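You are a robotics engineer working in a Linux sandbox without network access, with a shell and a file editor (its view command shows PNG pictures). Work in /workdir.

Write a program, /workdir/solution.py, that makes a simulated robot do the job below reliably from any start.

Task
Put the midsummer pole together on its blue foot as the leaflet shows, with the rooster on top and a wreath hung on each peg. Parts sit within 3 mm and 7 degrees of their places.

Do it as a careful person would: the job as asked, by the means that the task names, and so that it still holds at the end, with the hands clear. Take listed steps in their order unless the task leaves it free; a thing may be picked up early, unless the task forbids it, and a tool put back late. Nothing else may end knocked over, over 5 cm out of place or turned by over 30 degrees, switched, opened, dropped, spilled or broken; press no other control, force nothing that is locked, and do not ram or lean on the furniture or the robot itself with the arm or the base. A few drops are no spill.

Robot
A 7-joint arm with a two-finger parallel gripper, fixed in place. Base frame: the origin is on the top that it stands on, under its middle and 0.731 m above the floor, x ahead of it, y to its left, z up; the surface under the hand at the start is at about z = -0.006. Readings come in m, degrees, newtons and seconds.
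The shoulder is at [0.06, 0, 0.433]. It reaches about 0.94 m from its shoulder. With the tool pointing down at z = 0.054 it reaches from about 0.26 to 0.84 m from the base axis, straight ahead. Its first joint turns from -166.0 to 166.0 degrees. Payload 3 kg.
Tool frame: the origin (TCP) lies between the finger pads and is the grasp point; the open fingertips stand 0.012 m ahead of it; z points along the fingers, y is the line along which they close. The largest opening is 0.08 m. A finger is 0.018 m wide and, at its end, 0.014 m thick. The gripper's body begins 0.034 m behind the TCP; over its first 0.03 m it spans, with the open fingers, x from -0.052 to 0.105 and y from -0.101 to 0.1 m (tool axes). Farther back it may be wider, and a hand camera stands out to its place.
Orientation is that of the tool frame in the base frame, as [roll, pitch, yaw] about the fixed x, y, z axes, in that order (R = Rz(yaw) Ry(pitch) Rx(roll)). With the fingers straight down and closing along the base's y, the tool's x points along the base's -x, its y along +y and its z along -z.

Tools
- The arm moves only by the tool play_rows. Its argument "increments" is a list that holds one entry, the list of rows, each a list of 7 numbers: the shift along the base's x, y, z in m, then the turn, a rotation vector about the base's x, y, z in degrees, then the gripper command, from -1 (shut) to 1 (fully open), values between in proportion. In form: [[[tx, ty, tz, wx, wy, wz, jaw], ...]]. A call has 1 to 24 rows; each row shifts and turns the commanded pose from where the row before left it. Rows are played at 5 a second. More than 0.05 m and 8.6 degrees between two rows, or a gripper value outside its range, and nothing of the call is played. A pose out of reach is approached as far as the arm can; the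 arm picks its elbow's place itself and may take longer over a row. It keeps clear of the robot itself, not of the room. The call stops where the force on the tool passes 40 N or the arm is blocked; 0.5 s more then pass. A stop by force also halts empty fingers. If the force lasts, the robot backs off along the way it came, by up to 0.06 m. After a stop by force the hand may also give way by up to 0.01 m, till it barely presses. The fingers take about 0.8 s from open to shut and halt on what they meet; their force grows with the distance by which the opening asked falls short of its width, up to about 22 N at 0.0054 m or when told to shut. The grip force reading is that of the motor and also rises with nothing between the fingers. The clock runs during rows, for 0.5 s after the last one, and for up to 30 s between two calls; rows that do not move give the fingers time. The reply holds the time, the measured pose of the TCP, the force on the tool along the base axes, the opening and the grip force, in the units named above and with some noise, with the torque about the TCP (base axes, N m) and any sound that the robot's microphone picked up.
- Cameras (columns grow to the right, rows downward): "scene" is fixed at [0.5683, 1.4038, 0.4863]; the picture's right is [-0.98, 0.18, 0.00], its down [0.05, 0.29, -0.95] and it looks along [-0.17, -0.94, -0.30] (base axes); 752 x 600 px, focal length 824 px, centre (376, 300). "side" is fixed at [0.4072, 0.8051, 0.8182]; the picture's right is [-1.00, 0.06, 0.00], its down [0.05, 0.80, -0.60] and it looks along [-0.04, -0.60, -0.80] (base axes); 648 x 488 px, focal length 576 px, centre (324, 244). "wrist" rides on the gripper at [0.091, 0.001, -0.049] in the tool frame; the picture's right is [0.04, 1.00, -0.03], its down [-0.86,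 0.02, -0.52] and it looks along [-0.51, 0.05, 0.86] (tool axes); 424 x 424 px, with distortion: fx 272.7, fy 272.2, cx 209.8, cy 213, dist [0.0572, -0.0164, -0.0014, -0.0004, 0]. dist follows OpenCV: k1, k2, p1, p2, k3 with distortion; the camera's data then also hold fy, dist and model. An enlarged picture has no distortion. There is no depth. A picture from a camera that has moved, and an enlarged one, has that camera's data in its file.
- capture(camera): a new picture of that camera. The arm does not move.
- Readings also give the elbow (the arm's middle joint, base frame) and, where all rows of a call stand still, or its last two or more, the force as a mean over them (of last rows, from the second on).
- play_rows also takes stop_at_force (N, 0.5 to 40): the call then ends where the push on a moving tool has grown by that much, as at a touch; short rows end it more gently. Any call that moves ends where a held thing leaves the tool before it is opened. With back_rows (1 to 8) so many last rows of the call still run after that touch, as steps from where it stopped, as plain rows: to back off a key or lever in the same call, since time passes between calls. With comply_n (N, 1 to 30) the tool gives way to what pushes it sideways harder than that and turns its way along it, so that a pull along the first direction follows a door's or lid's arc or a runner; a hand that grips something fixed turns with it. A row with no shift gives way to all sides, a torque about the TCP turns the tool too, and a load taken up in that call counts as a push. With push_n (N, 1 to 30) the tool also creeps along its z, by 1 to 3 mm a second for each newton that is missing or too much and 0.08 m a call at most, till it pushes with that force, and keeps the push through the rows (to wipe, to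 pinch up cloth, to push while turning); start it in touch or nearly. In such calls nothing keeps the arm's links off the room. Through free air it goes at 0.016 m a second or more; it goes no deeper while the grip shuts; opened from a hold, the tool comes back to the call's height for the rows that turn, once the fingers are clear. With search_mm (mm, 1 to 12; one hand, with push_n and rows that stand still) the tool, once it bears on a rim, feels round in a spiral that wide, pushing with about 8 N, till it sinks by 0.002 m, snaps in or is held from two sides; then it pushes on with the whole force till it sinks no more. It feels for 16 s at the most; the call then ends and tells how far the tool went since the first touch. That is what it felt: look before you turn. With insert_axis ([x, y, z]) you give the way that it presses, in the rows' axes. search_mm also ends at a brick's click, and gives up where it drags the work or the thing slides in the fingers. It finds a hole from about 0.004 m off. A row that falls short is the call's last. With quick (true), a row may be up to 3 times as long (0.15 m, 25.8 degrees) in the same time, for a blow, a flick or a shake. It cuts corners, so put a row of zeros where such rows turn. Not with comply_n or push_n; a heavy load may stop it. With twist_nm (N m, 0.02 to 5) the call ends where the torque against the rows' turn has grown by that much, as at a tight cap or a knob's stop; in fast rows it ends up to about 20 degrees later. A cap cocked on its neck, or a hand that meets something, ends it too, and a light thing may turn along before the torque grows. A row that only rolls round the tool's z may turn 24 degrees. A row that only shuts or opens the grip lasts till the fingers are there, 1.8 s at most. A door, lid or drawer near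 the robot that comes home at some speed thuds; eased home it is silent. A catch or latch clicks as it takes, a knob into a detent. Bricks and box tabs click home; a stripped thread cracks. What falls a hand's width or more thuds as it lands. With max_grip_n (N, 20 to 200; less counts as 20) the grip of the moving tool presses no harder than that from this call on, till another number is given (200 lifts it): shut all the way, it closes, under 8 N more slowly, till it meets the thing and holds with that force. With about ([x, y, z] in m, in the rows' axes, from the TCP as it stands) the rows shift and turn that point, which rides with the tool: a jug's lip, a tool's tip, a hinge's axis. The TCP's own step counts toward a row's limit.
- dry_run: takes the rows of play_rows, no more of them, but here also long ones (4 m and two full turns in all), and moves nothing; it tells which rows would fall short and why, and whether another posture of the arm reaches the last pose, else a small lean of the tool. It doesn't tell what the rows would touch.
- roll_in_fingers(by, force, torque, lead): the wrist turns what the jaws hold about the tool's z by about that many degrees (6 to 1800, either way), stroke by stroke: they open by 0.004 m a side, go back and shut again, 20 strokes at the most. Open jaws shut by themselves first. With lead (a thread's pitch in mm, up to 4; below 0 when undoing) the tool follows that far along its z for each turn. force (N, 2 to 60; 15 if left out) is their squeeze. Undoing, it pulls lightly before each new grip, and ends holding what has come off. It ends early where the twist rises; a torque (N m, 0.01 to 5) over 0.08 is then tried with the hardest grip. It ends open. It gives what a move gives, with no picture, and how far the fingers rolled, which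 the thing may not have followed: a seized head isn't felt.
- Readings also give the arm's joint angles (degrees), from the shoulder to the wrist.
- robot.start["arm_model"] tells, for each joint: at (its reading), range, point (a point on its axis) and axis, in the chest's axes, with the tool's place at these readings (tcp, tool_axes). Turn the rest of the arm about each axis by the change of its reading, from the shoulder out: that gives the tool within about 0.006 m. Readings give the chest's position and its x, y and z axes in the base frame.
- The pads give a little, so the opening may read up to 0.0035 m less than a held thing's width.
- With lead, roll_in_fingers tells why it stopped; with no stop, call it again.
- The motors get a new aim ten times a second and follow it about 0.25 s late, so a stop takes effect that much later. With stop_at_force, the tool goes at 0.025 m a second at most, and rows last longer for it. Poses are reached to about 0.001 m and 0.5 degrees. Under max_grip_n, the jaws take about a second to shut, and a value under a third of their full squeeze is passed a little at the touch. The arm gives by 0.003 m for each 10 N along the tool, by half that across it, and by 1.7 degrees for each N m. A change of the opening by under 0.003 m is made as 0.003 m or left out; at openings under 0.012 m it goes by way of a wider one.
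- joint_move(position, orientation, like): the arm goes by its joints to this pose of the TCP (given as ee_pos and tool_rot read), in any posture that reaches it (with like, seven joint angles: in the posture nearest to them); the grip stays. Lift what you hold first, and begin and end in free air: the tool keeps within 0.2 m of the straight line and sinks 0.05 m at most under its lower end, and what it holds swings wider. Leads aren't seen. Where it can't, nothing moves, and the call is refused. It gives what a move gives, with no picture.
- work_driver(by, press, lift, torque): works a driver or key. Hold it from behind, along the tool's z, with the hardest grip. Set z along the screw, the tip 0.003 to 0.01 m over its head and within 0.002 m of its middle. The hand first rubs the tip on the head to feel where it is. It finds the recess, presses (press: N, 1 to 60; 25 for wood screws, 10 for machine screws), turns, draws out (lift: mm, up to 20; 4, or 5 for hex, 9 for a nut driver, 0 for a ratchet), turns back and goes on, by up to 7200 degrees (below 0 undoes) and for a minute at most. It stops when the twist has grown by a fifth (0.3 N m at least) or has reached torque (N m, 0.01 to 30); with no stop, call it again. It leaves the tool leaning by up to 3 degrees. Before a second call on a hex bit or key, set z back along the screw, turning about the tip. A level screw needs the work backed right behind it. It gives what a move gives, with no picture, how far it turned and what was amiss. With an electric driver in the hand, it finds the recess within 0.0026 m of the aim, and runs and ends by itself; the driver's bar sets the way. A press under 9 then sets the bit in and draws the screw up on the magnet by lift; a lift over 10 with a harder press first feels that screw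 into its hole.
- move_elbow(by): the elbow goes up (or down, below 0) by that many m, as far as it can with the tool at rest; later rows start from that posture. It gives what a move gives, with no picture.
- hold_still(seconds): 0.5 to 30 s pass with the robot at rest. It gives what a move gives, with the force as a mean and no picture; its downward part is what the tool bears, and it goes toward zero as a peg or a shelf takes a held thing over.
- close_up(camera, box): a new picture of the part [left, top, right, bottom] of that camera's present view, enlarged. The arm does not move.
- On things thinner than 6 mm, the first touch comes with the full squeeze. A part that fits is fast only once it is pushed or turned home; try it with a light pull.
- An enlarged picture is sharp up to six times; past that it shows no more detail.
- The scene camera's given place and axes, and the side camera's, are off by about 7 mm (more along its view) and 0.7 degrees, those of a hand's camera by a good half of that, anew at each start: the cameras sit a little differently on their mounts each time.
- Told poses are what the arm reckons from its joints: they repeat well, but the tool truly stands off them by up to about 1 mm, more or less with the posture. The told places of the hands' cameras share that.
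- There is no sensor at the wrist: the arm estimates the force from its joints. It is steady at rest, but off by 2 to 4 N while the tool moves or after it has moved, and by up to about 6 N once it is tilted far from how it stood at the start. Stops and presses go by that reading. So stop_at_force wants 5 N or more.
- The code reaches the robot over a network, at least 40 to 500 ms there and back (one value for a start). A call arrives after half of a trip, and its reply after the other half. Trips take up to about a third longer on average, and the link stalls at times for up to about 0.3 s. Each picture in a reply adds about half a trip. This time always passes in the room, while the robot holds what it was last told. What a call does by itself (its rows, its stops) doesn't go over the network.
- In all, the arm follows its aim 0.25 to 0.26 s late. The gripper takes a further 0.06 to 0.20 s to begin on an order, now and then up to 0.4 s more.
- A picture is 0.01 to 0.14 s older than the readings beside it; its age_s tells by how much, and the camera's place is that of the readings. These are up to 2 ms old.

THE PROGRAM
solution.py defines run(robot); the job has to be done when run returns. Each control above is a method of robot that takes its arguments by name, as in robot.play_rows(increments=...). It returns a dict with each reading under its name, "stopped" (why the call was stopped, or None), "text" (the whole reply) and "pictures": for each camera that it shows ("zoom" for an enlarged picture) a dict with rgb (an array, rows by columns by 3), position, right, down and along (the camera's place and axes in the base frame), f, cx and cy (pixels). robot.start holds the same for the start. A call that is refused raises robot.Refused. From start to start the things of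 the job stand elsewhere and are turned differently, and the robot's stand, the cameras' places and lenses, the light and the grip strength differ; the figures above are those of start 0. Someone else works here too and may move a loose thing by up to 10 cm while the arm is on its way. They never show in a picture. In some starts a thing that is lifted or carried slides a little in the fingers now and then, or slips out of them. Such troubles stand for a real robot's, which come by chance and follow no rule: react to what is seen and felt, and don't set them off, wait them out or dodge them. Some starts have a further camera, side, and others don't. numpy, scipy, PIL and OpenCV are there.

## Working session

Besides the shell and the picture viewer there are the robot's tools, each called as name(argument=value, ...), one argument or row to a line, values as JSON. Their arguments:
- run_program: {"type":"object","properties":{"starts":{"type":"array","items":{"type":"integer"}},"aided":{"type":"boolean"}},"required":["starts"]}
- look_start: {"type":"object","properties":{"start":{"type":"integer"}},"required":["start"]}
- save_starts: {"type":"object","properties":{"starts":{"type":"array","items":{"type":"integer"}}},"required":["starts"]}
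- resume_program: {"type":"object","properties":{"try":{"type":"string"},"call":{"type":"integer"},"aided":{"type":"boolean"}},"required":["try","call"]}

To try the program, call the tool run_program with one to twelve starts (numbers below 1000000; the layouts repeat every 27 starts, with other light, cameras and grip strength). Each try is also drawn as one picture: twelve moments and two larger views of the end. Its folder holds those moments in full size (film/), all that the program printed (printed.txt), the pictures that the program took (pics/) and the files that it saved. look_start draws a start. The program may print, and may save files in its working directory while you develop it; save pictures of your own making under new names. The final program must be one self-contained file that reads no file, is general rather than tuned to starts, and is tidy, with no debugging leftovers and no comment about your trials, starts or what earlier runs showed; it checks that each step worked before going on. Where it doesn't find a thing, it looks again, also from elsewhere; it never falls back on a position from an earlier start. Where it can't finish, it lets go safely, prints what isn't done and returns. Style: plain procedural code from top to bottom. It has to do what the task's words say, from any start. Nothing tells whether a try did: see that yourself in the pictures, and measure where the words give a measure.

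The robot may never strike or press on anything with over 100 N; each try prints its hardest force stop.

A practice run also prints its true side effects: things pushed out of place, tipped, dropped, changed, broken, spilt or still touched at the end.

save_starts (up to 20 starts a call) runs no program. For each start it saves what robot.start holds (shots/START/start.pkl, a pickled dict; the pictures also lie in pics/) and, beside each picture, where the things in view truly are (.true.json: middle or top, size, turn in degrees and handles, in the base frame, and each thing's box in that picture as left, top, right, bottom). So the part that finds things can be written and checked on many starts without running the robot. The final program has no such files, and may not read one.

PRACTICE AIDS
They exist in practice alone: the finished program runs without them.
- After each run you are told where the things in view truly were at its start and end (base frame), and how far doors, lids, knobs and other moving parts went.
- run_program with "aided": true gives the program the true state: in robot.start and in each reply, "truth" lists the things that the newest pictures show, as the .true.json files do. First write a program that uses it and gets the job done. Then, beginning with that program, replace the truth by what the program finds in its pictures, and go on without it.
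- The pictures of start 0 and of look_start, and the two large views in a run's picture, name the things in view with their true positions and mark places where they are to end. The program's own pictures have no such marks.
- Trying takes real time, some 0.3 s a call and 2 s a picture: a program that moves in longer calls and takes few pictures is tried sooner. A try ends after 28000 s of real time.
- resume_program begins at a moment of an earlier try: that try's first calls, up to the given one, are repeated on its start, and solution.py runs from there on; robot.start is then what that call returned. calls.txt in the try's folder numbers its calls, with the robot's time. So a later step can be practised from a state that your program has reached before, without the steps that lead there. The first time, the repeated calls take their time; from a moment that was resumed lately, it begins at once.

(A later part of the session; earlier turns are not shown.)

```bash
cd /workdir && cat src/a_geometry.py src/c_arm.py
```

```text
"""Put the midsummer pole together on its foot, step by step as the leaflet shows.

The parts are found by their colours and outlines. Each one is measured closely with the
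hand's camera before it is gripped, again in the hand, and once more where it has been put.
Poses are 4 x 4 matrices in metres; the shapes of the parts are written in millimetres.
"""
from itertools import product

import cv2
import numpy as np
from scipy.spatial import ConvexHull, cKDTree
from scipy.spatial.transform import Rotation

MM = 0.001
UP = np.array([0.0, 0.0, 1.0])


# ---------------------------------------------------------------- poses

def frame(place=(0, 0, 0), turn=(0, 0, 0)):
    """A pose from a place in m and a rotation vector in degrees."""
    pose = np.eye(4)
    pose[:3, :3] = cv2.Rodrigues(np.radians(np.array(turn, float)))[0]
    pose[:3, 3] = place
    return pose


def at(x, y, z):
    return frame(np.array([x, y, z]) * MM)


def about(axis, degrees):
    return frame(turn=np.eye(3)["xyz".index(axis)] * degrees)


def inverse(pose):
    return np.linalg.inv(pose)


def carry(pose, points):
    return np.asarray(points) @ pose[:3, :3].T + pose[:3, 3]


def turned(pose, pivot, turn):
    """A pose turned about a point, by a rotation vector in degrees."""
    return frame(pivot, turn) @ frame(-pivot) @ pose


def turn_between(a, b):
    """The rotation vector (degrees, outer axes) that takes pose a to pose b."""
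    return Rotation.from_matrix(b[:3, :3] @ a[:3, :3].T).as_rotvec(degrees=True)


def apart(a, b):
    """Distance (m) and angle (degrees) between two poses."""
    return np.linalg.norm(a[:3, 3] - b[:3, 3]), np.linalg.norm(turn_between(a, b))


def within(a, b, millimetres, degrees):
    distance, angle = apart(a, b)
    return distance < millimetres * MM and angle < degrees


# ---------------------------------------------------------------- the parts

def block(x, y, z, bevel=0.3):
    corners = np.array(list(product(x, y, z)), float)
    inward = np.sign(corners.mean(0) - corners) * bevel
    return np.vstack([corners + inward * (1 - axis) for axis in np.eye(3)])


def squares(*levels):
    return np.array([(x * side / 2, y * side / 2, z) for side, z in levels
                     for x, y in product((-1, 1), repeat=2)])


def discs(*levels, corners=24):
    angles = np.arange(corners) * 2 * np.pi / corners
    return np.array([(r * np.cos(a), r * np.sin(a), z) for r, z in levels for a in angles])


def slab(outline, thickness):
    return np.array([(x, side * thickness / 2, z) for x, z in outline for side in (-1, 1)])


def around(points, times):
    return [carry(about("z", 360 * k / times), points) for k in range(times)]


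def hoop(radius, tube, z):
    section = discs((tube, 0), corners=12)[:, [0, 2, 1]] + (radius, 0, z)
    piece = np.vstack([section, carry(about("z", 22.5), section)])
    return [("leafy", points) for points in around(piece, 16)]


def solid(paint, points):
    """A convex piece with its bounding planes; a flat one is a mere mark on a face."""
    points = np.array(points, float) * MM
    planes = None
    if np.linalg.matrix_rank(points - points[0], tol=1e-6) == 3:
        planes = np.unique(ConvexHull(points).equations.round(6), axis=0)
    return {"paint": paint, "points": points, "planes": planes}


def thinned(points, spacing):
    return points[np.unique(np.round(points / spacing), axis=0, return_index=True)[1]]


def skin(solids):
    """Points about 3 mm apart all over a part, for the checks of clearance."""
    points = []
    for piece in solids:
        if piece["planes"] is not None:
            for a, b, c in piece["points"][ConvexHull(piece["points"]).simplices]:
                n = int(max(np.linalg.norm(b - a), np.linalg.norm(c - a)) / (3 * MM)) + 1
                u, v = np.triu_indices(n + 1)
                points.append(a + np.outer(u / n, b - a) + np.outer(1 - v / n, c - a))
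    return thinned(np.vstack(points), 3 * MM)


PEG_X, PEG_Z = 64, 7.4
PEG = discs((1.9, -9), (1.9, -28.5))[:, [0, 2, 1]]
PEG_HEAD = discs((3.5, -28.5), (3.5, -31))[:, [0, 2, 1]]
SPOKE = discs((1.4, 10), (1.4, 21), corners=8)[:, [2, 0, 1]] + (0, 0, 4.6)
HUB_STAVE = discs((6.75, 0), (6.75, 14), (10.6, 0), (10.6, 14), corners=16).reshape(4, 16, 3)[:, :2].reshape(8, 3)
TENON_FACE = list(product([4.3], (-4.2, 4.2), (130, 161)))
SPIRE_FACE = list(product([9.05], (-8.8, 8.8), (0.1, 22.7)))
SHAPES = {
    "foot": [("blue", block((-43, 43), (-43, 43), (0, 18), 0.4)),
             ("blue", block((-16, 16), (-16, 16), (17, 40))),
             ("plain", squares((31.7, 40))), ("hole", squares((12.8, 40)))],
    "pole": [("plain", squares((10, 0), (12, 1.5), (12, 28.3))),
             ("leafy", discs((9, 28.3), (9.55, 33), (9.55, 70), (8.8, 75))),
             ("plain", discs((6.15, 75), (6.15, 130))),
             ("plain", squares((8.5, 130), (8.5, 161), (5.9, 163))),
             *[("plain", face) for face in around(TENON_FACE, 4)]],
    "garland": [*hoop(23.9, 4.55, 4.55), *[("green", stave) for stave in around(HUB_STAVE, 16)],
                ("hole", discs((6.7, 14))), *[("wood", spoke) for spoke in around(SPOKE, 4)]],
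    "crossbar": [("green", block((-82.2, 82.2), (-9, 9), (0, 14.8))),
                 ("hole", squares((9.1, 14.8))), ("hole", squares((9.1, 0))),
                 *[("gold", piece + (x, 0, PEG_Z)) for piece in (PEG, PEG_HEAD)
                   for x in (-PEG_X, PEG_X)]],
    "spire": [("green", block((-9, 9), (-9, 9), (0, 22.8))), *[("plain", face) for face in around(SPIRE_FACE, 4)],
              ("leafy", discs((6.5, 22.8), (6.5, 45))), ("green", discs((6.1, 45), (6.1, 49), (5, 50))),
              ("gold", discs((2, 50), (2, 61.5), (1, 63)))],
    "rooster": [("gold", discs((6.1, 0), (6.1, 16))),
                *[("gold", slab(outline, 12)) for outline in (
                    [(-6, 16), (6, 16), (11.9, 20.8), (13.2, 27.3), (-3, 27.3), (-13.1, 25.2), (-11.1, 19.8)],
                    [(3.6, 27), (13.2, 27), (14.3, 33), (14.3, 37), (8.3, 37)],
                    [(7.3, 35), (14.3, 35), (14.3, 40.4), (10.6, 41.1), (7.1, 40.1)],
                    [(14, 32.8), (18.2, 35.2), (14, 37.2)],
                    [(-3, 27), (-7.7, 35.2), (-11.9, 38.5), (-17.6, 38), (-5, 27)],
                    [(-13, 35.6), (-19.6, 31.8), (-7, 26.5), (-5, 27)],
                    [(-14, 32), (-18.8, 25.2), (-5, 25.2)])]],
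    "wreath": hoop(22.1, 4.9, 0),
}
SOLIDS = {kind: [solid(*piece) for piece in pieces] for kind, pieces in SHAPES.items()}
SKIN = {kind: skin(solids) for kind, solids in SOLIDS.items()}
BOARD_HALF, BOARD_THICKNESS = np.array([0.28, 0.11]), 0.006

# The leaflet's steps: what each part goes onto, where it ends on that, and how far it slides on.
SEATS = {
    "pole": ("foot", at(0, 0, 12), 28),
    "garland": ("pole", at(0, 0, 75), 88),
    "crossbar": ("pole", at(0, 0, 130), 33),
    "spire": ("pole", at(0, 0, 145), 18),
    "rooster": ("spire", at(0, 0, 50), 13),
    "first wreath": ("crossbar", at(-PEG_X, -19, PEG_Z - 14.7), 0),
    "second wreath": ("crossbar", at(PEG_X, -19, PEG_Z - 14.7), 0),
}
SHOULDER_OF_POLE = 55  # how far (mm) over its place the garland passes from the tenon to the round shaft
QUARTERS = np.array([about("z", angle) for angle in range(0, 360, 90)])
# The turns that leave each part as it is.
ALIKE = {"foot": QUARTERS, "pole": QUARTERS, "garland": QUARTERS, "spire": QUARTERS,
         "crossbar": QUARTERS[:1], "rooster": QUARTERS[:1],
         "wreath": np.array([about("x", flip) @ about("z", angle) for flip in (0, 180) for angle in range(0, 360, 15)])}
CROSSBAR_FLIP = at(0, 0, 2 * PEG_Z) @ about("y", 180)  # its outline is the same upside down
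# How each part may rest, upright first: its tilt, and the turn about the vertical that repeats it.
RESTS = {
    "foot": [(np.eye(4), 90)],
    "pole": [(np.eye(4), 90), (about("y", 90), 360)],
    "garland": [(np.eye(4), 90)],
    "crossbar": [(np.eye(4), 360), (about("x", -90), 180)],
    "spire": [(np.eye(4), 90), (about("y", 90), 360)],
    "rooster": [(about(*tilt), 360) for tilt in (("x", 0), ("x", 90), ("x", -90), ("y", -63), ("y", 71), ("y", 187))],
    "wreath": [(about("x", 90), 180), (np.eye(4), 1)],
}


def kind_of(name):
    return name.split()[-1]


def skin_of(name, pose):
    return carry(pose, SKIN[kind_of(name)])


def middle_of(name, pose):
    return skin_of(name, pose).mean(0)


# ---------------------------------------------------------------- the arm: reach and clearance

SHOULDER = np.array([0.06, 0.0])
STAND = solid("plain", block((-205, 160), (-135, 230), (65, 103)))
STAND_POINTS = np.array([(x, y, z) for x in np.linspace(-205, 160, 25) for y in np.linspace(-135, 230, 25)
                         for z in (65, 103)]) * MM
SAFE_HEIGHT = 0.33
FINGER = np.array([[(-9, 9), (0, 14.5), (-6, 12)], [(-9, 9), (5, 20), (-14, -6)], [(-11, 11), (8, 26), (-34, -14)]])
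HAND = np.array([[(-21, 21), (-102, 102), (-105, -34)], [(-53, -20), (-20, 20), (-85, -43)],
                 [(72, 112), (-20, 20), (-88, -43)], [(20, 80), (-8, 8), (-100, -70)],
                 [(-46, 85), (-88, 105), (-148, -100)], [(-47, 47), (-47, 47), (-280, -148)]])
FINGERS = 2 * len(FINGER)


def hand_boxes(opening):
    """The hand as boxes (mm, tool frame), the fingers first."""
    finger = FINGER + np.array([[0], [opening / MM / 2], [0]])
    return np.vstack([finger, np.sort(finger * [[1], [-1], [1]]), HAND])


def box_distances(boxes, points):
    """The least distance (m) of each box to points that are given in the boxes' frame."""
    boxes, points = boxes.astype(np.float32), np.ascontiguousarray(points.T / MM, np.float32)
    x, y, z = (np.maximum(boxes[:, axis, :1] - points[axis], points[axis] - boxes[:, axis, 1:]) for axis in range(3))
    outside = np.sqrt(np.maximum(x, 0) ** 2 + np.maximum(y, 0) ** 2 + np.maximum(z, 0) ** 2)
    return (outside + np.minimum(np.maximum(np.maximum(x, y), z), 0)).min(1, initial=100.0) * MM


def arm_chain(w, joints):
    """The tool's pose, and a point and the axis of each joint, at these joint angles."""
    model = w["robot"].start["arm_model"]
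    pose, points, axes = frame(w["robot"].start["chest position"]), [], []
    for axis, point, change in zip(np.array(model["axis"]), model["point"], joints - model["at"]):
        points.append(carry(pose, point))
        axes.append(pose[:3, :3] @ axis)
        turn = frame(turn=axis * change)
        turn[:3, 3] = point - turn[:3, :3] @ point
        pose = pose @ turn
    tool = frame(model["tcp"])
    tool[:3, :3] = np.transpose(model["tool_axes"])
    return pose @ tool, np.array(points), np.array(axes)


def posture(w, pose, caution=1.0):
    """Joint angles that reach a pose from above, clear of the desk, or None; caution scales the reserve."""
    limits = np.array(w["robot"].start["arm_model"]["range"])
    wrist = carry(pose, (0, 0, -0.21))[:2] - SHOULDER
    too_low = pose[2, 2] > 0.18 or hand_heights(pose, 0)[FINGERS:].min() < w["ground"] - 0.003
    if too_low or np.linalg.norm(wrist) < 0.205 + 0.03 * caution:
        return None
    azimuth = np.degrees(np.arctan2(wrist[1], wrist[0]))
    heading = np.degrees(np.arctan2(pose[0, 1] + pose[1, 0], pose[0, 0] - pose[1, 1]))
    middle = limits[6].mean()
    joints = np.array([azimuth, 20, 0, 135, 0, 25, (azimuth - heading - middle) % 360 - 180 + middle])
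    freedom = np.array([1, 1, 0.1, 1, 1, 1, 1])
    for _ in range(25):
        tool, points, axes = arm_chain(w, joints)
        error = np.r_[pose[:3, 3] - tool[:3, 3], 0.3 * np.radians(turn_between(tool, pose))]
        if np.linalg.norm(error) < 3e-4:
            spare = np.minimum(joints - limits[:, 0], limits[:, 1] - joints)
            roomy = np.all(spare > caution * np.array([8, 8, 8, 3, 8, 6, 10])) and joints[3] > 15 + 20 * caution
            return joints if roomy else None
        slopes = np.vstack([np.cross(axes, tool[:3, 3] - points).T, 0.3 * axes.T]) * freedom
        change = np.degrees(freedom * (slopes.T @ np.linalg.solve(slopes @ slopes.T + 1e-4 * np.eye(6), error)))
        joints = joints + change * min(1, 25 / np.abs(change).max())
    return None


def obstacles(w, but=None):
    """Points on everything known that the hand must not touch."""
    return np.vstack([STAND_POINTS, w["leaflet"], w["tray"], w["touched"], *[
        skin_of(name, pose) for name, pose in w["poses"].items() if name not in (but, w["held"])]])


def hand_gaps(tool, opening, points):
    """The room left by the points round the fingers, and round the rest of the hand."""
    gaps = box_distances(hand_boxes(opening), carry(inverse(tool), points))
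    return gaps[:FINGERS].min(), gaps[FINGERS:].min()


def hand_corners(tool):
    return carry(tool, HAND[:, range(3), list(product((0, 1), repeat=3))].reshape(-1, 3) * MM)


def hand_heights(tools, opening):
    """How high the lowest corner of each of the hand's boxes is, at one pose of the tool or many."""
    return (hand_boxes(opening) * MM * tools[..., None, 2, :3, None]).min(-1).sum(-1) + tools[..., None, 2, 3]


def forearm_gap(w, joints, points):
    """The room left by the points round the wrist and forearm, taken as a row of balls."""
    _, places, axes = arm_chain(w, joints)
    wrist, back, aside = places[5], -axes[4], axes[5]
    balls = [(wrist, 0.058), (wrist + 0.04 * aside, 0.058), (wrist + 0.08 * aside, 0.056),
             (wrist + 0.09 * aside + 0.07 * back, 0.04), (wrist + 0.08 * aside + 0.13 * back, 0.04),
             (wrist + 0.05 * aside + 0.18 * back, 0.056), (wrist + 0.23 * back, 0.065)]
    return min(np.linalg.norm(points - middle, axis=1).min() - radius for middle, radius in balls)


def off_strip(w, points):
    """How far points lie beside the middle of the strip where the parts are."""
    a, b = w["strip"]
    along = np.clip((points[:, :2] - a) @ (b - a) / ((b - a) @ (b - a) + 1e-9), 0, 1)
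    return np.linalg.norm(points[:, :2] - a - along[:, None] * (b - a), axis=1)


def overreach(w, tool):
    """How deep the hand dips into the unchecked room beside that strip."""
    points = hand_corners(tool)
    return max(0.0, (np.minimum(3.5 * (off_strip(w, points) - 0.15), 0.29) - (points[:, 2] - w["ground"])).max())


def room(w, tool, joints, points):
    """The least room round the hand, the forearm and what is held."""
    gap = min(*hand_gaps(tool, w["reading"]["width"], points), forearm_gap(w, joints, points),
              hand_heights(tool, w["reading"]["width"]).min() - w["ground"] - 0.015)
    if w["held"]:
        pose, shape = tool @ w["grip"], SKIN[kind_of(w["held"])]
        bounds = np.c_[shape.min(0), shape.max(0)][None] / MM
        gap = min(gap, box_distances(bounds, carry(inverse(pose), points))[0],
                  carry(pose, shape)[:, 2].min() - w["ground"] - 0.015)
    return gap


# ---------------------------------------------------------------- moving

class Trouble(Exception):
    """A step did not work out."""


class FootMoved(Trouble):
    """The foot was not seen where it stood before."""


def pose_read(reading):
    pose = frame(reading["ee_pos"])
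    pose[:3, :3] = Rotation.from_euler("xyz", reading["tool_rot"], degrees=True).as_matrix()
    return pose


def tool_pose(w):
    return pose_read(w["reading"])


def note(w, reading):
    """Keep the newest readings, and notice when the held part is gone."""
    w["reading"] = reading
    if w["held"] and reading["width"] < 0.5 * w["held width"]:
        name, w["held"] = w["held"], None
        del w["poses"][name]
        glide(w, above(w, tool_pose(w), tool_pose(w)[2, 3] + 0.05), 0.01)
        raise Trouble(f"the {name} slipped out of the fingers")


def play(w, steps, **options):
    """Play rows of shift and turn with the present grip; returns why they stopped, if they did."""
    rows = [[*map(float, step), w["opening"] / 0.04 - 1] for step in steps]
    for first in range(0, len(rows), 24):
        note(w, w["robot"].play_rows(increments=[rows[first:first + 24]], **options))
        if w["reading"]["stopped"]:
            break
    return w["reading"]["stopped"]


def rows_between(start, goal, stride):
    whole = np.r_[goal[:3, 3] - start[:3, 3], turn_between(start, goal)]
    count = int(max(np.linalg.norm(whole[:3]) / stride, np.linalg.norm(whole[3:]) / 6)) + 1
    return [whole / count] * count


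def glide(w, goal, stride=0.015, **options):
    """Move the tool straight to a pose."""
    return play(w, rows_between(tool_pose(w), goal, stride) + [np.zeros(6)], **options)


def creep(w, goal):
    """Move gently to a pose; tells whether it got there. It takes two stops at one place to be sure of a touch."""
    for attempt in range(5):
        before = tool_pose(w)
        if not glide(w, goal, 0.004, stop_at_force=7):
            return True
        if attempt and within(before, tool_pose(w), 2, 2):
            break
    return False


def set_opening(w, opening):
    w["opening"] = float(np.clip(opening, 0, 0.08))
    play(w, np.zeros((2, 6)))


def above(w, pose, height):
    """A reachable pose at that height over the given one, shifted or rolled if need be."""
    outward = np.r_[pose[:2, 3] - SHOULDER, 0]
    for shift, roll in product((0, 0.03, -0.03, 0.06, -0.06, 0.1, -0.1, 0.15, 0.2), (0, 25, -25)):
        way = outward / np.linalg.norm(outward) * shift + UP * max(0, height - pose[2, 3])
        high = frame(way) @ pose @ about("z", roll)
        if posture(w, high) is not None:
            return high
    return pose


def leg_is_clear(w, leg, points, ends, margin):
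    """Whether the arm keeps a margin between two postures; near its tight ends less will do."""
    steps = int((np.abs(leg[1] - leg[0]) / (2, 2, 3, 2, 6, 6, 8)).max()) + 3
    for joints in np.linspace(*leg, steps)[1:]:
        tool = arm_chain(w, joints)[0]
        wanted = min(margin, *[gap - 0.004 + 0.1 * apart(tool, pose)[0] for pose, gap, _ in ends])
        if room(w, tool, joints, points) < wanted or overreach(w, tool) > max(dip for _, _, dip in ends) + 0.03:
            return False
    return True


def route_to(w, goal):
    """Poses and postures that lead to a pose over whatever stands in the way; none if there is no way."""
    points = thinned(obstacles(w), 6 * MM)
    stops = [(tool_pose(w), np.array(w["reading"]["joint angles"], float)), (goal, posture(w, goal, 0.2))]
    if stops[1][1] is None:
        return []
    ends = [(pose, room(w, pose, joints, points), overreach(w, pose)) for pose, joints in stops]
    if leg_is_clear(w, (stops[0][1], stops[1][1]), points, ends, 0.03):
        return stops[1:]
    trees, chance = [[[stop]] for stop in stops], w["chance"]
    for turn, height, side in product(range(30), (0.14, 0.22, SAFE_HEIGHT, SAFE_HEIGHT + 0.1, 0, 0.09), (0, 1)):
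        path = trees[side][chance.integers(len(trees[side])) if turn % 2 else 0]
        (pose, joints), margin = path[-1], max(0.008, 0.03 - 0.003 * turn)
        x, y, angle = chance.normal(0, (0.04, 0.04, 20)) * (turn > 0)
        via = above(w, frame((x, y, 0)) @ turned(pose, pose[:3, 3], UP * angle), height)
        path = path + [(via, posture(w, via))]
        if path[-1][1] is not None and leg_is_clear(w, (joints, path[-1][1]), points, ends, margin):
            trees[side].append(path)
            for other in trees[1 - side][:6]:
                if leg_is_clear(w, (path[-1][1], other[-1][1]), points, ends, margin):
                    return other[1:] + path[::-1] if side else path[1:] + other[::-1]
    return []


def travel(w, goal, wary=False):
    """Go to a pose by the joints, in steps so short that the arm keeps to the checked way."""
    route = route_to(w, goal)
    if not route:
        raise Trouble("there is no clear way")
    for pose, end in route:
        start = np.array(w["reading"]["joint angles"], float)
        steps = int((np.abs(end - start) / (18, 18, 20, 18, 30, 30, 40)).max()) + 1
        stops = [(arm_chain(w, joints)[0], joints) for joints in np.linspace(start, end, steps + 1)[1:-1]]
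        for tool, joints in stops + [(pose, end)]:
            if overreach(w, tool) > max(0.02 if wary else 0.1, overreach(w, tool_pose(w)) - 0.02):
                feel_way(w, tool)
            swing(w, tool, joints)


def feel_way(w, goal):
    """Go slowly into unchecked room; if stopped twice at one place, back off and mark that as taken."""
    start, stops = tool_pose(w), []
    while len(stops) < 2 or (len(stops) < 6 and not within(*stops[-2:], 6, 3)):
        if not play(w, np.repeat(rows_between(tool_pose(w), goal, 0.01), 2, axis=0) / 2, stop_at_force=9):
            return
        stops.append(tool_pose(w))
    corners = hand_corners(stops[-1])
    aside = off_strip(w, corners)
    outermost = corners[aside > aside.max() - 0.03]
    w["touched"] = np.vstack([w["touched"], *[outermost + UP * rise for rise in np.arange(-0.1, 0.05, 0.02)]])
    glide(w, start)
    raise Trouble("the hand touched something beside the board")


def swing(w, pose, joints):
    if np.abs(joints - w["reading"]["joint angles"]).max() < 8 and within(tool_pose(w), pose, 1, 1):
        return
    angles = Rotation.from_matrix(pose[:3, :3]).as_euler("xyz", degrees=True)
    try:
        note(w, w["robot"].joint_move(position=pose[:3, 3].tolist(), orientation=angles.tolist(), like=joints.tolist()))
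    except w["robot"].Refused:
        glide(w, pose, 0.025)
    if w["reading"]["stopped"] or apart(tool_pose(w), pose)[0] > 0.01:
        raise Trouble(f"a move fell short ({w['reading']['stopped']})")
```

```bash
cd /workdir && cat src/g_work.py | head -330
```

```text
# ---------------------------------------------------------------- taking a part

# The turns about a part's own axis that a wide view doesn't tell apart.
SPINS = {"pole": range(0, 90, 18), "garland": range(0, 90, 10), "spire": range(0, 90, 18)}


def refit(w, name, pose, views):
    """Measure a loose part; if it then stands flat on the board or the desk, take it to do so exactly."""
    pose, shares = measure(w, name, pose, views, (5, 5, 4, 3, 3, 8), (2, 1))
    lean = np.degrees(np.cross(pose[:3, 2], UP))
    if np.linalg.norm(lean) < 3:
        upright = turned(pose, middle_of(name, pose), lean)
        height = skin_of(name, upright)[:, 2].min() - w["ground"]
        for level in (0, -BOARD_THICKNESS):
            if abs(height - level) < 0.002:
                return measure(w, name, frame(UP * (level - height)) @ upright, views, (3, 3, 0.4, 0.1, 0.1, 5), (2, 1))
    return pose, shares


def best_fit(w, name, likely, views, turns, spins, tilt):
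    """The pose that fits best when sought from each likely one, turned and spun in each of these ways."""
    guesses = [turned(pose, carry(pose, coloured_core(kind_of(name))[1]), turn) @ about("z", spin)
               for pose, turn, spin in product(likely, turns, spins)]
    trials = [measure(w, name, guess, views, (5, 5, 4, tilt, tilt, 8), (8, 4, 2, 1)) for guess in guesses]
    desk = w["ground"] - BOARD_THICKNESS
    pose = max(trials, key=lambda trial: trial[1].mean() - 20 * max(0, desk - skin_of(name, trial[0])[:, 2].min()))[0]
    return pose @ CROSSBAR_FLIP if name == "crossbar" and pose[2, 2] < -0.3 else pose


def fit_loose(w, name, views):
    """Fit a loose part as it would rest, and if that fails, as if it leant on something."""
    kind, rough = kind_of(name), w["poses"][name]
    spot, spins, turns = carry(rough, coloured_core(kind)[1])[:2], SPINS.get(kind, [0]), (UP * 0, UP * 180)
    likely = [rough] + [pose for _, pose in candidates(w, kind, views, [spot], RESTS[kind])]
    fit = refit(w, name, best_fit(w, name, likely if has_fallen(w, name) else [rough], views, turns, spins, 3), views)
    if fit[1].min() > 0.45:
        return fit
    leaning = best_fit(w, name, [fit[0], *likely], views, product((0, -30, 30), (0, -30, 30), [0]), [0], 15)
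    other = refit(w, name, best_fit(w, name, [leaning], views, turns, spins, 8), views)
    return other if other[1].mean() > fit[1].mean() + 0.08 else fit


def by_its_leaves(w, pose, views):
    """The crossbar's pose, turned over if need be: of its two faces with a hole, only the upper has leaves."""
    cameras = np.array([inverse(eye(w, view) @ pose)[:3, 3] for view in views])
    facing = cameras[:, 2] / np.linalg.norm(cameras, axis=1)
    view, upper = max(zip(views, facing), key=lambda entry: abs(entry[1]))
    grid = np.dstack(np.meshgrid(np.arange(-75, 75, 0.5), np.arange(-6.5, 7, 0.5), 2 * PEG_Z * (upper > 0))) * MM
    spots = pixels(view, carry(eye(w, view) @ pose, grid)).astype(np.float32)
    face = np.log(cv2.remap(view["rgb"], spots, None, cv2.INTER_LINEAR)[..., 1] + 10.0)
    fine, coarse = (cv2.GaussianBlur(face, (0, 0), size) for size in (1.2, 5))
    leafy = np.median(np.abs(fine - coarse)) > 0.018
    return pose if leafy == (upper > 0) else pose @ CROSSBAR_FLIP


def locate(w, name):
    """Measure a loose part closely from two sides, and what it may have fallen on; returns the views."""
    kind, rough, views = kind_of(name), w["poses"][name], []
    spot = middle_of(name, rough)[:2]
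    for _ in range(2):
        go_and_face(w, name, skin_of(name, rough), 0.24 if kind in ("pole", "crossbar") else 0.18, views)
        views.append(take_view(w, "wrist", skin_of(name, rough), 0.035 if has_fallen(w, name) else 0.014))
    pose, shares = fit_loose(w, name, views)
    if shares.min() < 0.33:
        w["decoys"] += [spot] * int(shares.max() < 0.25)
        del w["poses"][name]
        raise Trouble(f"the {name} is not where it was seen")
    w["poses"][name] = by_its_leaves(w, pose, views) if name == "crossbar" and pose[2, 2] < 0.3 else pose
    for other in [other for other in w["poses"] if other not in (name, *w["stack"])]:
        if has_fallen(w, name) and apart(w["poses"][other], pose)[0] < 0.07:
            beside, shares = fit_loose(w, other, views)
            if shares.min() > 0.55:
                w["poses"][other] = beside
    return views


def look_again(w, name, views):
    """Add a view of a loose part from where the hand is, and make sure that it is still there."""
    old = w["poses"][name]
    views.append(take_view(w, "wrist", skin_of(name, old)))
    pose, shares = refit(w, name, old, views)
    if shares[-1] < 0.3:
        del w["poses"][name]
        raise Trouble(f"the {name} has been moved")
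    w["poses"][name] = pose
    return pose


def settle(w, goal):
    """Creep up on a pose till the readings say that the tool is there."""
    for _ in range(3):
        if within(tool_pose(w), goal, 0.3, 0.25):
            break
        glide(w, goal, 0.008)


def headroom(points):
    """How far points can rise, up to 5 cm, before they come near the overhang of the robot's stand."""
    low, high = STAND_POINTS.min(0) - 0.014, STAND_POINTS.max(0) + 0.014
    under = np.all((points[:, :2] > low[:2]) & (points[:, :2] < high[:2]), axis=1)
    return (low[2] - points[under, 2]).min(initial=0.05)


def way_out(w, name, upward):
    """The tool's poses by which a gripped part is lifted, and drawn out from under the stand if it lies there."""
    way, points = [tool_pose(w)], obstacles(w)
    way.append(frame(upward * headroom(skin_of(name, w["poses"][name]))) @ way[0])
    outside = [(-np.inf, way[1])]
    for distance, angle in product(np.arange(0, 0.12, 0.01), range(-90, 91, 15)):
        halfway, tool = (frame(about("z", angle)[:3, 0] * distance * share) @ way[1] for share in (0.5, 1))
        if headroom(skin_of(name, tool @ w["grip"])) == 0.05:
            if distance == 0:
                return way
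            stops = [(pose, posture(w, pose)) for pose in (halfway, tool, at(0, 0, 60) @ tool)]
            if all(joints is not None for _, joints in stops):
                outside.append((min(room(w, *stop, points) for stop in stops) - 0.1 * distance, tool))
    return way + [max(outside, key=lambda entry: entry[0])[1]]


def close_on(w, name, hold, width, rough=False):
    """Shut the fingers on a part, which they centre between them."""
    set_opening(w, 0)
    if not (0.004 if rough else width - 0.0045) < w["reading"]["width"] < width + 0.0025:
        raise Trouble(f"the fingers did not get the {name} squarely")
    change = inverse(tool_pose(w)) @ w["poses"][name] @ hold
    centred = frame(change[:3, 3] * (1, 0, 1), turn_between(np.eye(4), change) * (0, 1, 0))
    w["grip"] = w["first grip"] = centred @ inverse(hold)
    w["held"], w["held width"], w["fumbles"] = name, w["reading"]["width"], 0


def grasp(w, name, plan, views):
    """Bring the fingers round a loose part, looking at it again on the way, and shut them."""
    hold = inverse(w["poses"][name]) @ plan["take"]
    clear = max(skin_of(name, w["poses"][name])[:, 2].max() + 0.012, w["ground"] + 0.035)
    rise = frame(plan["upward"] * min(0.05, clear - hand_heights(plan["take"], 0).min()))
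    opening = opening_for(plan["take"], plan["width"], obstacles(w, but=name))
    w["failed grips"].append(plan["take"])
    set_opening(w, max(opening, 0.04))
    travel(w, rise @ plan["take"], wary=inside_board(w, middle_of(name, w["poses"][name])) < 0.02)
    tool = look_again(w, name, views) @ hold
    set_opening(w, opening)
    glide(w, rise @ tool)
    try:
        if creep(w, tool):
            settle(w, look_again(w, name, views) @ hold)
        elif apart(tool_pose(w), tool)[0] > 2.5 * MM:
            raise Trouble(f"the hand met something on its way to the {name}")
        close_on(w, name, hold, plan["width"], rough="shift" in plan)
    except Trouble:
        set_opening(w, opening)
        glide(w, rise @ tool, 0.006)
        raise
    w["failed grips"].pop()


def lift(w, name, upward):
    """Lift the gripped part, and mark the holder that it leaves on the board."""
    if name not in ("garland", "crossbar", *w["picked"]):
        points = thinned(skin_of(name, w["poses"][name]), 5 * MM)
        points = points[points[:, 2] < w["ground"] + 0.02]
        w["fittings"] = np.vstack([w["fittings"], *[points + step for step in discs((0.008, 0), corners=6)]])
    way = w["picked"][name] = way_out(w, name, upward)
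    may_jam = name in ("pole", "spire", "rooster") and w["tries"].count(f"lift {name}") < 3
    if glide(w, way[1], 0.004, stop_at_force=7 if may_jam else 25):
        w["tries"].append(f"lift {name}")
        set_down(w, way[:2])
        raise Trouble(f"the {name} stuck when it was lifted")
    for tool in way[2:]:
        glide(w, tool, 0.006)


def set_down(w, way):
    """Set the held part down from the end of a way out, gone backward."""
    name = w["held"]
    for tool in way[-2::-1]:
        creep(w, tool)
    w["held"], w["poses"][name] = None, tool_pose(w) @ w["grip"]
    set_opening(w, released(w["held width"]))
    glide(w, way[1], 0.006)


def pick(w, name):
    """Grip a loose part so that it can be put on, and lift it; one that lies too awkwardly is moved first."""
    views = locate(w, name)
    plan = plan_grip(w, name)
    if plan["cost"] == np.inf:
        plan = plan_shift(w, name)
    if plan["cost"] == np.inf:
        del w["poses"][name]
        raise Trouble(f"there is no way to grip the {name}")
    grip, w["turn"] = inverse(plan["take"]) @ w["poses"][name], None
    grasp(w, name, plan, views)
    if "shift" in plan:
        lift(w, name, plan["upward"])
        way = [frame(UP * rise) @ plan["shift"] @ w["picked"][name][0] for rise in (0, 0.05)]
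        travel(w, way[-1])
        set_down(w, way)
        raise Trouble(f"the {name} had to be laid handier")
    w["grip"] = w["first grip"] = plan["swivel"] @ w["grip"]
    w["turn"] = inverse(seat_of(w, name) @ way_in(name)[-1]) @ plan["put"] @ plan["swivel"] @ grip
    lift(w, name, UP)


def put_back(w):
    """Set the held part down where it was taken from, to take it another way next time."""
    way = w["picked"][w["held"]]
    w["failed grips"].append(way[0] if w["turn"] is None else tool_for(w, w["held"], way_in(w["held"])[-1]))
    travel(w, way[-1])
    set_down(w, way)


def take_off(w, name):
    """Grip a part that sits badly and draw it off again."""
    hold, width = plan_regrip(w, name)
    tool = w["poses"][name] @ hold
    set_opening(w, width + 0.01)
    travel(w, tool @ at(0, 0, -45))
    try:
        creep(w, tool)
        close_on(w, name, hold, width)
    except Trouble:
        set_opening(w, width + 0.01)
        glide(w, tool @ at(0, 0, -45), 0.006)
        raise
    w["stack"].remove(name)
    w["turn"] = np.eye(4)
    if kind_of(name) == "wreath":
        glide(w, tool_for(w, name, way_in(name)[1]), 0.003)
        sight(w, name)
        settle(w, tool_for(w, name, way_in(name)[1]))
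    shift = (seat_of(w, name) @ clear_of_seat(name) - tool_pose(w) @ w["grip"])[:3, 3]
    glide(w, frame(shift) @ tool_pose(w), 0.003)


# ---------------------------------------------------------------- lining it up

# How far (degrees) a part that is held by round faces may have tipped, and spun about its own axis.
ROUND = {"pole": (0.2, 2), "garland": (1.5, 5), "spire": (0.2, 2), "rooster": (2.5, 2), "wreath": (2.5, 0.1)}
# How a part may have slid between the pads: along x and z (mm), and about y (degrees).
SLIDES = [at(x, 0, z) @ about("y", angle) for x, z, angle in product((0, -6, 6), (0, -6, 6), (0, -12, 12))]


def fit_stack(w, views, start, spread, reaches):
    """Fit the foot and what is on it to one view or two, from the given poses on.

    spread: the foot's shift (3) and turn, the pole's lean (2), the crossbar's tilt and turn, and the
    shift (3) and roll of the first of two cameras. Returns that camera's correction, and how well each view fits.
    """
    w["poses"].update(start)
    foot = start["foot"]
    entries = [{**with_others(w, view, name), "name": name, "eye": eye(w, view), "off": view is not views[-1]}
               for name in start for view in views]

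    def fitted(x, name):
        sways = kind_of(name) in ("crossbar", "wreath")
        pose = turned(inverse(foot) @ start[name], UP * 0.15, np.r_[0, x[6:8]] * sways)
        pose = turned(pose, SEATS["pole"][1][:3, 3], np.r_[x[4:6], 0] * (name != "foot"))
        return foot @ frame(x[:3] * MM, UP * x[3]) @ pose

    def slack(x):
        return frame(x[8:11] * MM, UP * x[11])

    x, shares = fit_outline(entries, lambda x, entry: slack(x * entry["off"]) @ entry["eye"] @ fitted(x, entry["name"]),
                            spread, reaches)
    shares = shares.reshape(-1, len(views)).max(0)
    if shares[-1] > 0 and shares.max() < 0.55:
        raise FootMoved("the foot is not where it was")
    w["poses"].update({name: fitted(x, name) for name in start})
    return inverse(slack(x)), shares


def sight_stack(w, name, views):
    """Correct the seat by the hand's camera and the fixed camera by the seat, or drop its view if that is blocked."""
    start = {other: w["inspected"][other] for other in w["stack"]}
    sway, reaches = (1, (8, 5, 3, 2, 1, 1)) if kind_of(name) == "wreath" else (0.25, (5, 3, 2, 1, 1))
    spread = [1, 1, 0.5, 0.3] + [sway] * 4 + [2.5, 2.5, 0.5, 0.2]
    fix, shares = fit_stack(w, views, start, spread, reaches)
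    if shares[0] >= 0.55:
        w["fixes"]["scene"] = w["fixes"]["scene"] @ fix
    else:
        del views[0]
        fit_stack(w, views, start, spread, reaches)


def held_by_flats(w):
    flats = {"pole": w["held width"] < 0.01, "crossbar": True, "rooster": abs(w["grip"][1, 1]) > 0.9}
    return flats.get(w["held"], False)


def sight_grip(w, name, views):
    """Measure how the held part sits between the pads."""
    entries = [{**with_others(w, view, name), "eye": eye(w, view) @ view["tool"]} for view in views]
    tip, spin = (0.2, 0.5) if held_by_flats(w) else ROUND[kind_of(name)]
    guesses = [slide @ w["first grip"] for slide in SLIDES]
    guesses += [w["first grip"] @ about("z", times * spin) for times in (-4, -2, 2, 4)]
    trials = []
    for guess in guesses:
        def grip(x):
            return frame(x[:3] * MM, x[3:6]) @ guess @ about("z", x[6])

        x, shares = fit_outline(entries, lambda x, entry: entry["eye"] @ grip(x),
                                (1.5, 0.3, 1.5, tip, 2, tip, spin), (5, 3, 2, 1, 1))
        edge_on = kind_of(name) == "wreath" and w["held width"] < 0.02 and not shares[:-1].any()
        head_start = 0 if trials else 0.3 if edge_on else 0.08
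        trials.append((shares[-1] + 0.5 * shares[:-1].sum() + head_start, shares, grip(x)))
        if len(trials) == 1 and shares[-1] > 0.65 and np.abs(x[:6]).max() < 2.5:
            break
    best = max(trials, key=lambda trial: trial[0])
    if best[1][-1] < 0.35 and best[1].mean() < 0.45:
        raise Trouble(f"the {name} is askew in the fingers")
    w["grip"] = best[2]
    if best is not trials[0]:
        w["first grip"] = best[2]


def joint_views(w, name):
    """Pictures of the held part and of the place where it meets its seat."""
    bounds = ((-18, 18), (-18, 18), (-35, 25)) if SEATS[name][2] else ((-28, 28), (-30, 18), (-20, 35))
    joint = carry(seat_of(w, name) @ at(0, 0, SEATS[name][2]), block(*bounds) * MM)
    points = np.vstack([joint, skin_of(name, tool_pose(w) @ w["grip"])])
    return [take_view(w, camera, points) for camera in w["cameras"]]


def sight(w, name):
    """Measure the seat and the held part; once more if that has slid and so hides other things."""
    views = joint_views(w, name)
    for _ in range(2):
        before = w["grip"]
```

```bash
cd /workdir && cat src/g_work.py | tail -n +331
```

```text
        sight_stack(w, name, views)
        sight_grip(w, name, views)
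        if within(before, w["grip"], 3, 4):
            break


def tool_for(w, name, stage):
    """The tool's pose that has the held part at a stage of its way in."""
    return seat_of(w, name) @ stage @ w["turn"] @ inverse(w["grip"])


def line_up(w, name):
    """Bring the held part to just before its seat, measuring both till they are in line."""
    entry, clear = way_in(name)[0], clear_of_seat(name)
    over, hides_seat = tool_for(w, name, clear), kind_of(name) not in ("garland", "wreath")
    besides = [frame(over[:3, 1] * (aside, aside, 0)) @ over for aside in (0.035, -0.035) if hides_seat]
    travel(w, next((tool for tool in besides if route_to(w, tool)), over))
    sight(w, name)
    glide(w, tool_for(w, name, clear), 0.01)
    for _ in range(3):
        settle(w, tool_for(w, name, entry))
        sight(w, name)
        if apart(tool_pose(w), tool_for(w, name, entry))[0] < 1.5 * MM:
            break
    settle(w, tool_for(w, name, entry))


# ---------------------------------------------------------------- putting it on

# Where (mm) to try next when a part catches on an edge.
NUDGES = [(0, 0)] * 2 + [*discs((0.6, 0), corners=6)[:, :2], *discs((1.2, 0), corners=8)[:, :2]]


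def short_of_seat(w, name):
    """How far (mm) the held part still is above its place."""
    return (inverse(seat_of(w, name)) @ tool_pose(w) @ w["grip"])[2, 3] / MM


def ease_down(w, name, height, stride):
    """Lower the held part to a height (mm) over its place, or onto that; tells whether it got there."""
    for nudge in NUDGES:
        goal = frame(UP * (height - short_of_seat(w, name)) * MM) @ tool_pose(w)
        if not glide(w, goal, stride * MM, stop_at_force=6.5):
            return height > 0
        caught = short_of_seat(w, name)
        if caught < 2.5:
            return True
        glide(w, tool_for(w, name, at(0, 0, caught + 2)), MM)
        if not any(nudge):
            sight(w, name)
        settle(w, tool_for(w, name, at(*nudge, caught + 2)))
    return False


def slide_on(w, name):
    """Lower the held part onto its seat, slowly past each edge, and press it home."""
    depth = SEATS[name][2]
    on = ease_down(w, name, depth - 4, 0.8)
    if on and name == "garland" and ease_down(w, name, SHOULDER_OF_POLE + 4, 2.5):
        sight(w, name)
        settle(w, tool_for(w, name, at(0, 0, SHOULDER_OF_POLE + 4)))
        if not ease_down(w, name, SHOULDER_OF_POLE - 3, 0.8):
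            return
    if not (on and ease_down(w, name, 3, 2.5) and ease_down(w, name, -5, 0.8)):
        glide(w, tool_for(w, name, clear_of_seat(name)), 0.004)
        raise FootMoved(f"the {name} did not go on")
    play(w, [(0, 0, -MM, 0, 0, 0)] * 4 + [np.zeros(6)] * 2 + [(0, 0, 1.8 * MM, 0, 0, 0)] * 2)


def hang(w, name):
    """Pass the held wreath over its peg's head and lower it onto the peg."""
    for stage in way_in(name)[1:]:
        glide(w, tool_for(w, name, stage), 0.003)
    settle(w, tool_for(w, name, way_in(name)[-1]))


def let_go(w):
    name, w["held"] = w["held"], None
    w["poses"][name] = tool_pose(w) @ w["grip"]
    w["stack"].append(name)
    set_opening(w, released(w["held width"]))
    glide(w, tool_pose(w) @ at(0, 0, -45), 0.006)


# ---------------------------------------------------------------- checking the work

# How far each part may be from its place: sideways and up (mm), tilted and turned (degrees).
PLAY = {"pole": (0.5, 0.3, 0.15, 0.3), "garland": (1, 1, 1, 4), "crossbar": (1, 1, 0.7, 3),
        "spire": (0.7, 1, 0.3, 3), "rooster": (1, 1, 1, 5), "wreath": (3, 2, 3, 5)}


def place_of(w, name):
    return seat_of(w, name) @ RESTS[kind_of(name)][0][0]


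def misplacement(w, name):
    """How far (mm and degrees) a part is from its place."""
    pose = inverse(place_of(w, name)) @ w["poses"][name]
    if kind_of(name) == "wreath":
        return np.linalg.norm(pose[:3, 3]) / MM, np.degrees(np.arccos(min(1, abs(pose[2, 2]))))
    return np.linalg.norm(pose[:3, 3]) / MM, min(apart(pose, turn)[1] for turn in ALIKE[name])


def sits_well(w, name):
    """Whether a part is within the tolerance: well within it, unless it has been put on anew twice."""
    if name == "first wreath" and "second wreath" not in w["stack"]:  # the pole leans till both hang
        return np.all(misplacement(w, name) < np.array([3.5, 6]))
    return np.all(misplacement(w, name) < np.array([2.5, 5] if w["tries"].count(name) < 2 else [3, 7]))


def wrong_ways(name):
    """How a part may have come to sit on its seat, other than as it should."""
    if kind_of(name) == "wreath":
        return [at(0, y, 0) @ about("z", angle) @ about("x", 90) for y, angle in product((-6, 3), (0, -20, 20))]
    spins = {"garland": range(10, 90, 10), "rooster": range(15, 360, 15)}.get(name, [])
    return [at(0, 0, z) for z in range(5, SEATS[name][2] + 3, 5)] + [about("z", angle) for angle in spins]


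def stack_up(w):
    """Take all that is on the foot to be just in its place."""
    for name in w["stack"][1:]:
        w["poses"][name] = place_of(w, name)


def inspect(w, name):
    """Look at a part on the foot from two sides and measure all that are on it; tells how well each fits."""
    own, views = skin_of(name, w["poses"][name]), []
    whole = np.vstack([skin_of(other, w["poses"][other]) for other in w["stack"]])
    for _ in range(2):
        go_and_face(w, name, own, 0.22, views)
        if not views and not w["held"]:
            set_opening(w, 0.08)
        views += [take_view(w, "wrist", points, 0.012) for points in (whole, own)]
    stack_up(w)
    start, seen = {other: w["poses"][other] for other in w["stack"]}, {}
    fix, shares = fit_stack(w, views[::2], start, (3, 3, 0.3, 2, 1, 1, 1, 1, 0.8, 0.8, 0.8, 0.1), (8, 5, 3, 2, 1, 1))
    if shares.min() < 0.45:
        raise FootMoved("the foot was moved between two looks")
    for view in views[:2]:
        view["told"] = view["told"] @ fix
    for other in w["stack"][1:]:
        aside, up, tilt, turn = PLAY[kind_of(other)]
        pictures, spread = views[other == name::2], (aside, aside, up, tilt, tilt, turn)
        trials = [measure(w, other, w["poses"][other], pictures, spread)]
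        if other == name and trials[0][1].mean() < 0.55:
            trials += [measure(w, name, seat_of(w, name) @ way, pictures, spread) for way in wrong_ways(name)]
        if other != "pole" or name == "pole":
            best = max(trials, key=lambda trial: trial[1].mean() + 0.04 * (trial is trials[0]))
            w["poses"][other], seen[other] = best
    if name == "crossbar":
        w["poses"][name] = by_its_leaves(w, w["poses"][name], views[1::2])
    w["inspected"] = dict(w["poses"])
    return seen


def crooked_parts(w):
    """The parts that have made too much use of their play."""
    return [name for name, limit in (("crossbar", 2), ("pole", 0.7)) if misplacement(w, name)[1] > limit]


def straighten(w, name):
    """Grip a part where it is and square it up, together with the pole under it."""
    hold, width = plan_regrip(w, name)
    tool = w["poses"][name] @ hold
    opening = width + np.clip(hand_gaps(tool, width, obstacles(w, but=name))[0], 0.01, 0.02)
    set_opening(w, opening)
    travel(w, tool @ at(0, 0, -45))
    if creep(w, tool):
        set_opening(w, 0)
        stack_up(w)
        glide(w, w["poses"][name] @ hold, MM)
        settle(w, w["poses"][name] @ hold)
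        set_opening(w, opening)
    glide(w, tool_pose(w) @ at(0, 0, -45), 0.006)


def check(w, name):
    """Make sure that a part sits as it should, and that the loose ones on top still do."""
    seen = inspect(w, name)
    for other in w["done"][4:]:
        if seen[other].max() > 0 and not (seen[other].max() > 0.4 and sits_well(w, other)):
            w["done"].remove(other)
    if seen[name].mean() < 0.4:
        w["stack"].remove(name)
        del w["poses"][name], w["done"][-1:]  # the part before it is then checked once more
        raise Trouble(f"the {name} is not on its seat")
    if not sits_well(w, name):
        w["tries"].append(name)
        take_off(w, name)
        raise Trouble(f"the {name} did not sit well")
    w["crooked"] = crooked_parts(w) if len(w["done"]) == len(SEATS) - 1 else []
    for part in w["crooked"]:
        if w["tries"].count(f"straighten {part}") < 3:
            w["tries"].append(f"straighten {part}")
            straighten(w, "rooster" if part == "pole" else part)
            raise Trouble(f"the {part} was not straight")
    w["done"].append(name)
    w["failed grips"] = []


# ---------------------------------------------------------------- the job

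def mount(w, name):
    """Put one part on, going on from wherever it is now, and check the result."""
    over_seat = name in w["picked"] and np.linalg.norm((tool_pose(w) @ w["grip"] - seat_of(w, name))[:2, 3]) < 0.01
    if name not in w["poses"] and not over_seat:
        take_stock(w)
    if name not in w["poses"]:  # it may have slipped onto its seat
        if name not in w["picked"]:
            raise Trouble(f"the {name} was not found")
        w["poses"][name] = place_of(w, name)
        w["stack"].append(name)
    if name not in w["stack"]:
        if not w["held"]:
            if name == "crossbar":
                choose_facing(w)
            w["inspected"] = dict(w["poses"])
            pick(w, name)
        line_up(w, name)
        (slide_on if SEATS[name][2] else hang)(w, name)
        let_go(w)
    check(w, name)


def find_foot_again(w):
    """Follow the foot, with what stands on it, to where it has been moved."""
    glide(w, above(w, tool_pose(w), SAFE_HEIGHT), 0.02)
    views = []
    for _ in range(3):
        go_and_face(w, "foot", w["poses"]["foot"][None, :3, 3], 0.42, views)
        views.append(take_view(w, "wrist"))
    follow_foot(w, views)
    inspect(w, "foot")


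def next_step(w):
    if not w["cameras"]:
        get_bearings(w)
    elif w["foot lost"]:
        find_foot_again(w)
        w["foot lost"] = False
    elif w["held"] and (w["fumbles"] >= 3 or w["turn"] is None):
        put_back(w)
    else:
        mount(w, w["held"] or next(name for name in SEATS if name not in w["done"]))


def withdraw(w):
    """Set down what is still held and take the hand up, clear of the work."""
    try:
        if w["held"]:
            put_back(w)
        travel(w, above(w, tool_pose(w), SAFE_HEIGHT + 0.09))
    except Trouble:
        if w["held"]:
            w["held"] = None
            creep(w, frame(UP * (w["ground"] - tool_pose(w)[2, 3])) @ tool_pose(w))
            set_opening(w, released(w["held width"]))
        glide(w, above(w, tool_pose(w), SAFE_HEIGHT), 0.01)


def new_world(robot):
    """All that the program knows, as it stands at the start."""
    start = robot.start
    return {"robot": robot, "reading": start, "opening": 0.08, "chance": np.random.default_rng(0),
            "mount": inverse(pose_read(start)) @ told_pose(start["pictures"]["wrist"]),
            "fixes": {"scene": np.eye(4), "wrist": np.eye(4)}, "cameras": [],
            "leaflet": np.zeros((0, 3)), "tray": np.zeros((0, 3)), "touched": np.zeros((0, 3)),
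            "ground": 0.0, "poses": {}, "held": None, "stack": ["foot"], "done": [], "crooked": [],
            "picked": {}, "tries": [], "decoys": [], "failed grips": [], "fumbles": 0, "foot lost": False}


def run(robot):
    w, troubles = new_world(robot), 0
    while len(w["done"]) < len(SEATS) and troubles < 20:
        try:
            next_step(w)
        except (Trouble, robot.Refused) as trouble:
            print(f"Trying again: {trouble}.")
            troubles += 1
            w["foot lost"] |= isinstance(trouble, FootMoved)
            w["fumbles"] += 1
    withdraw(w)
    amiss = [f"the {name} is not in its place" for name in SEATS if name not in w["done"]]
    amiss += [f"the {name} is not quite straight" for name in w["crooked"]]
    print(f"Not done: {', '.join(amiss)}." if amiss else "The midsummer pole is put together.")
```

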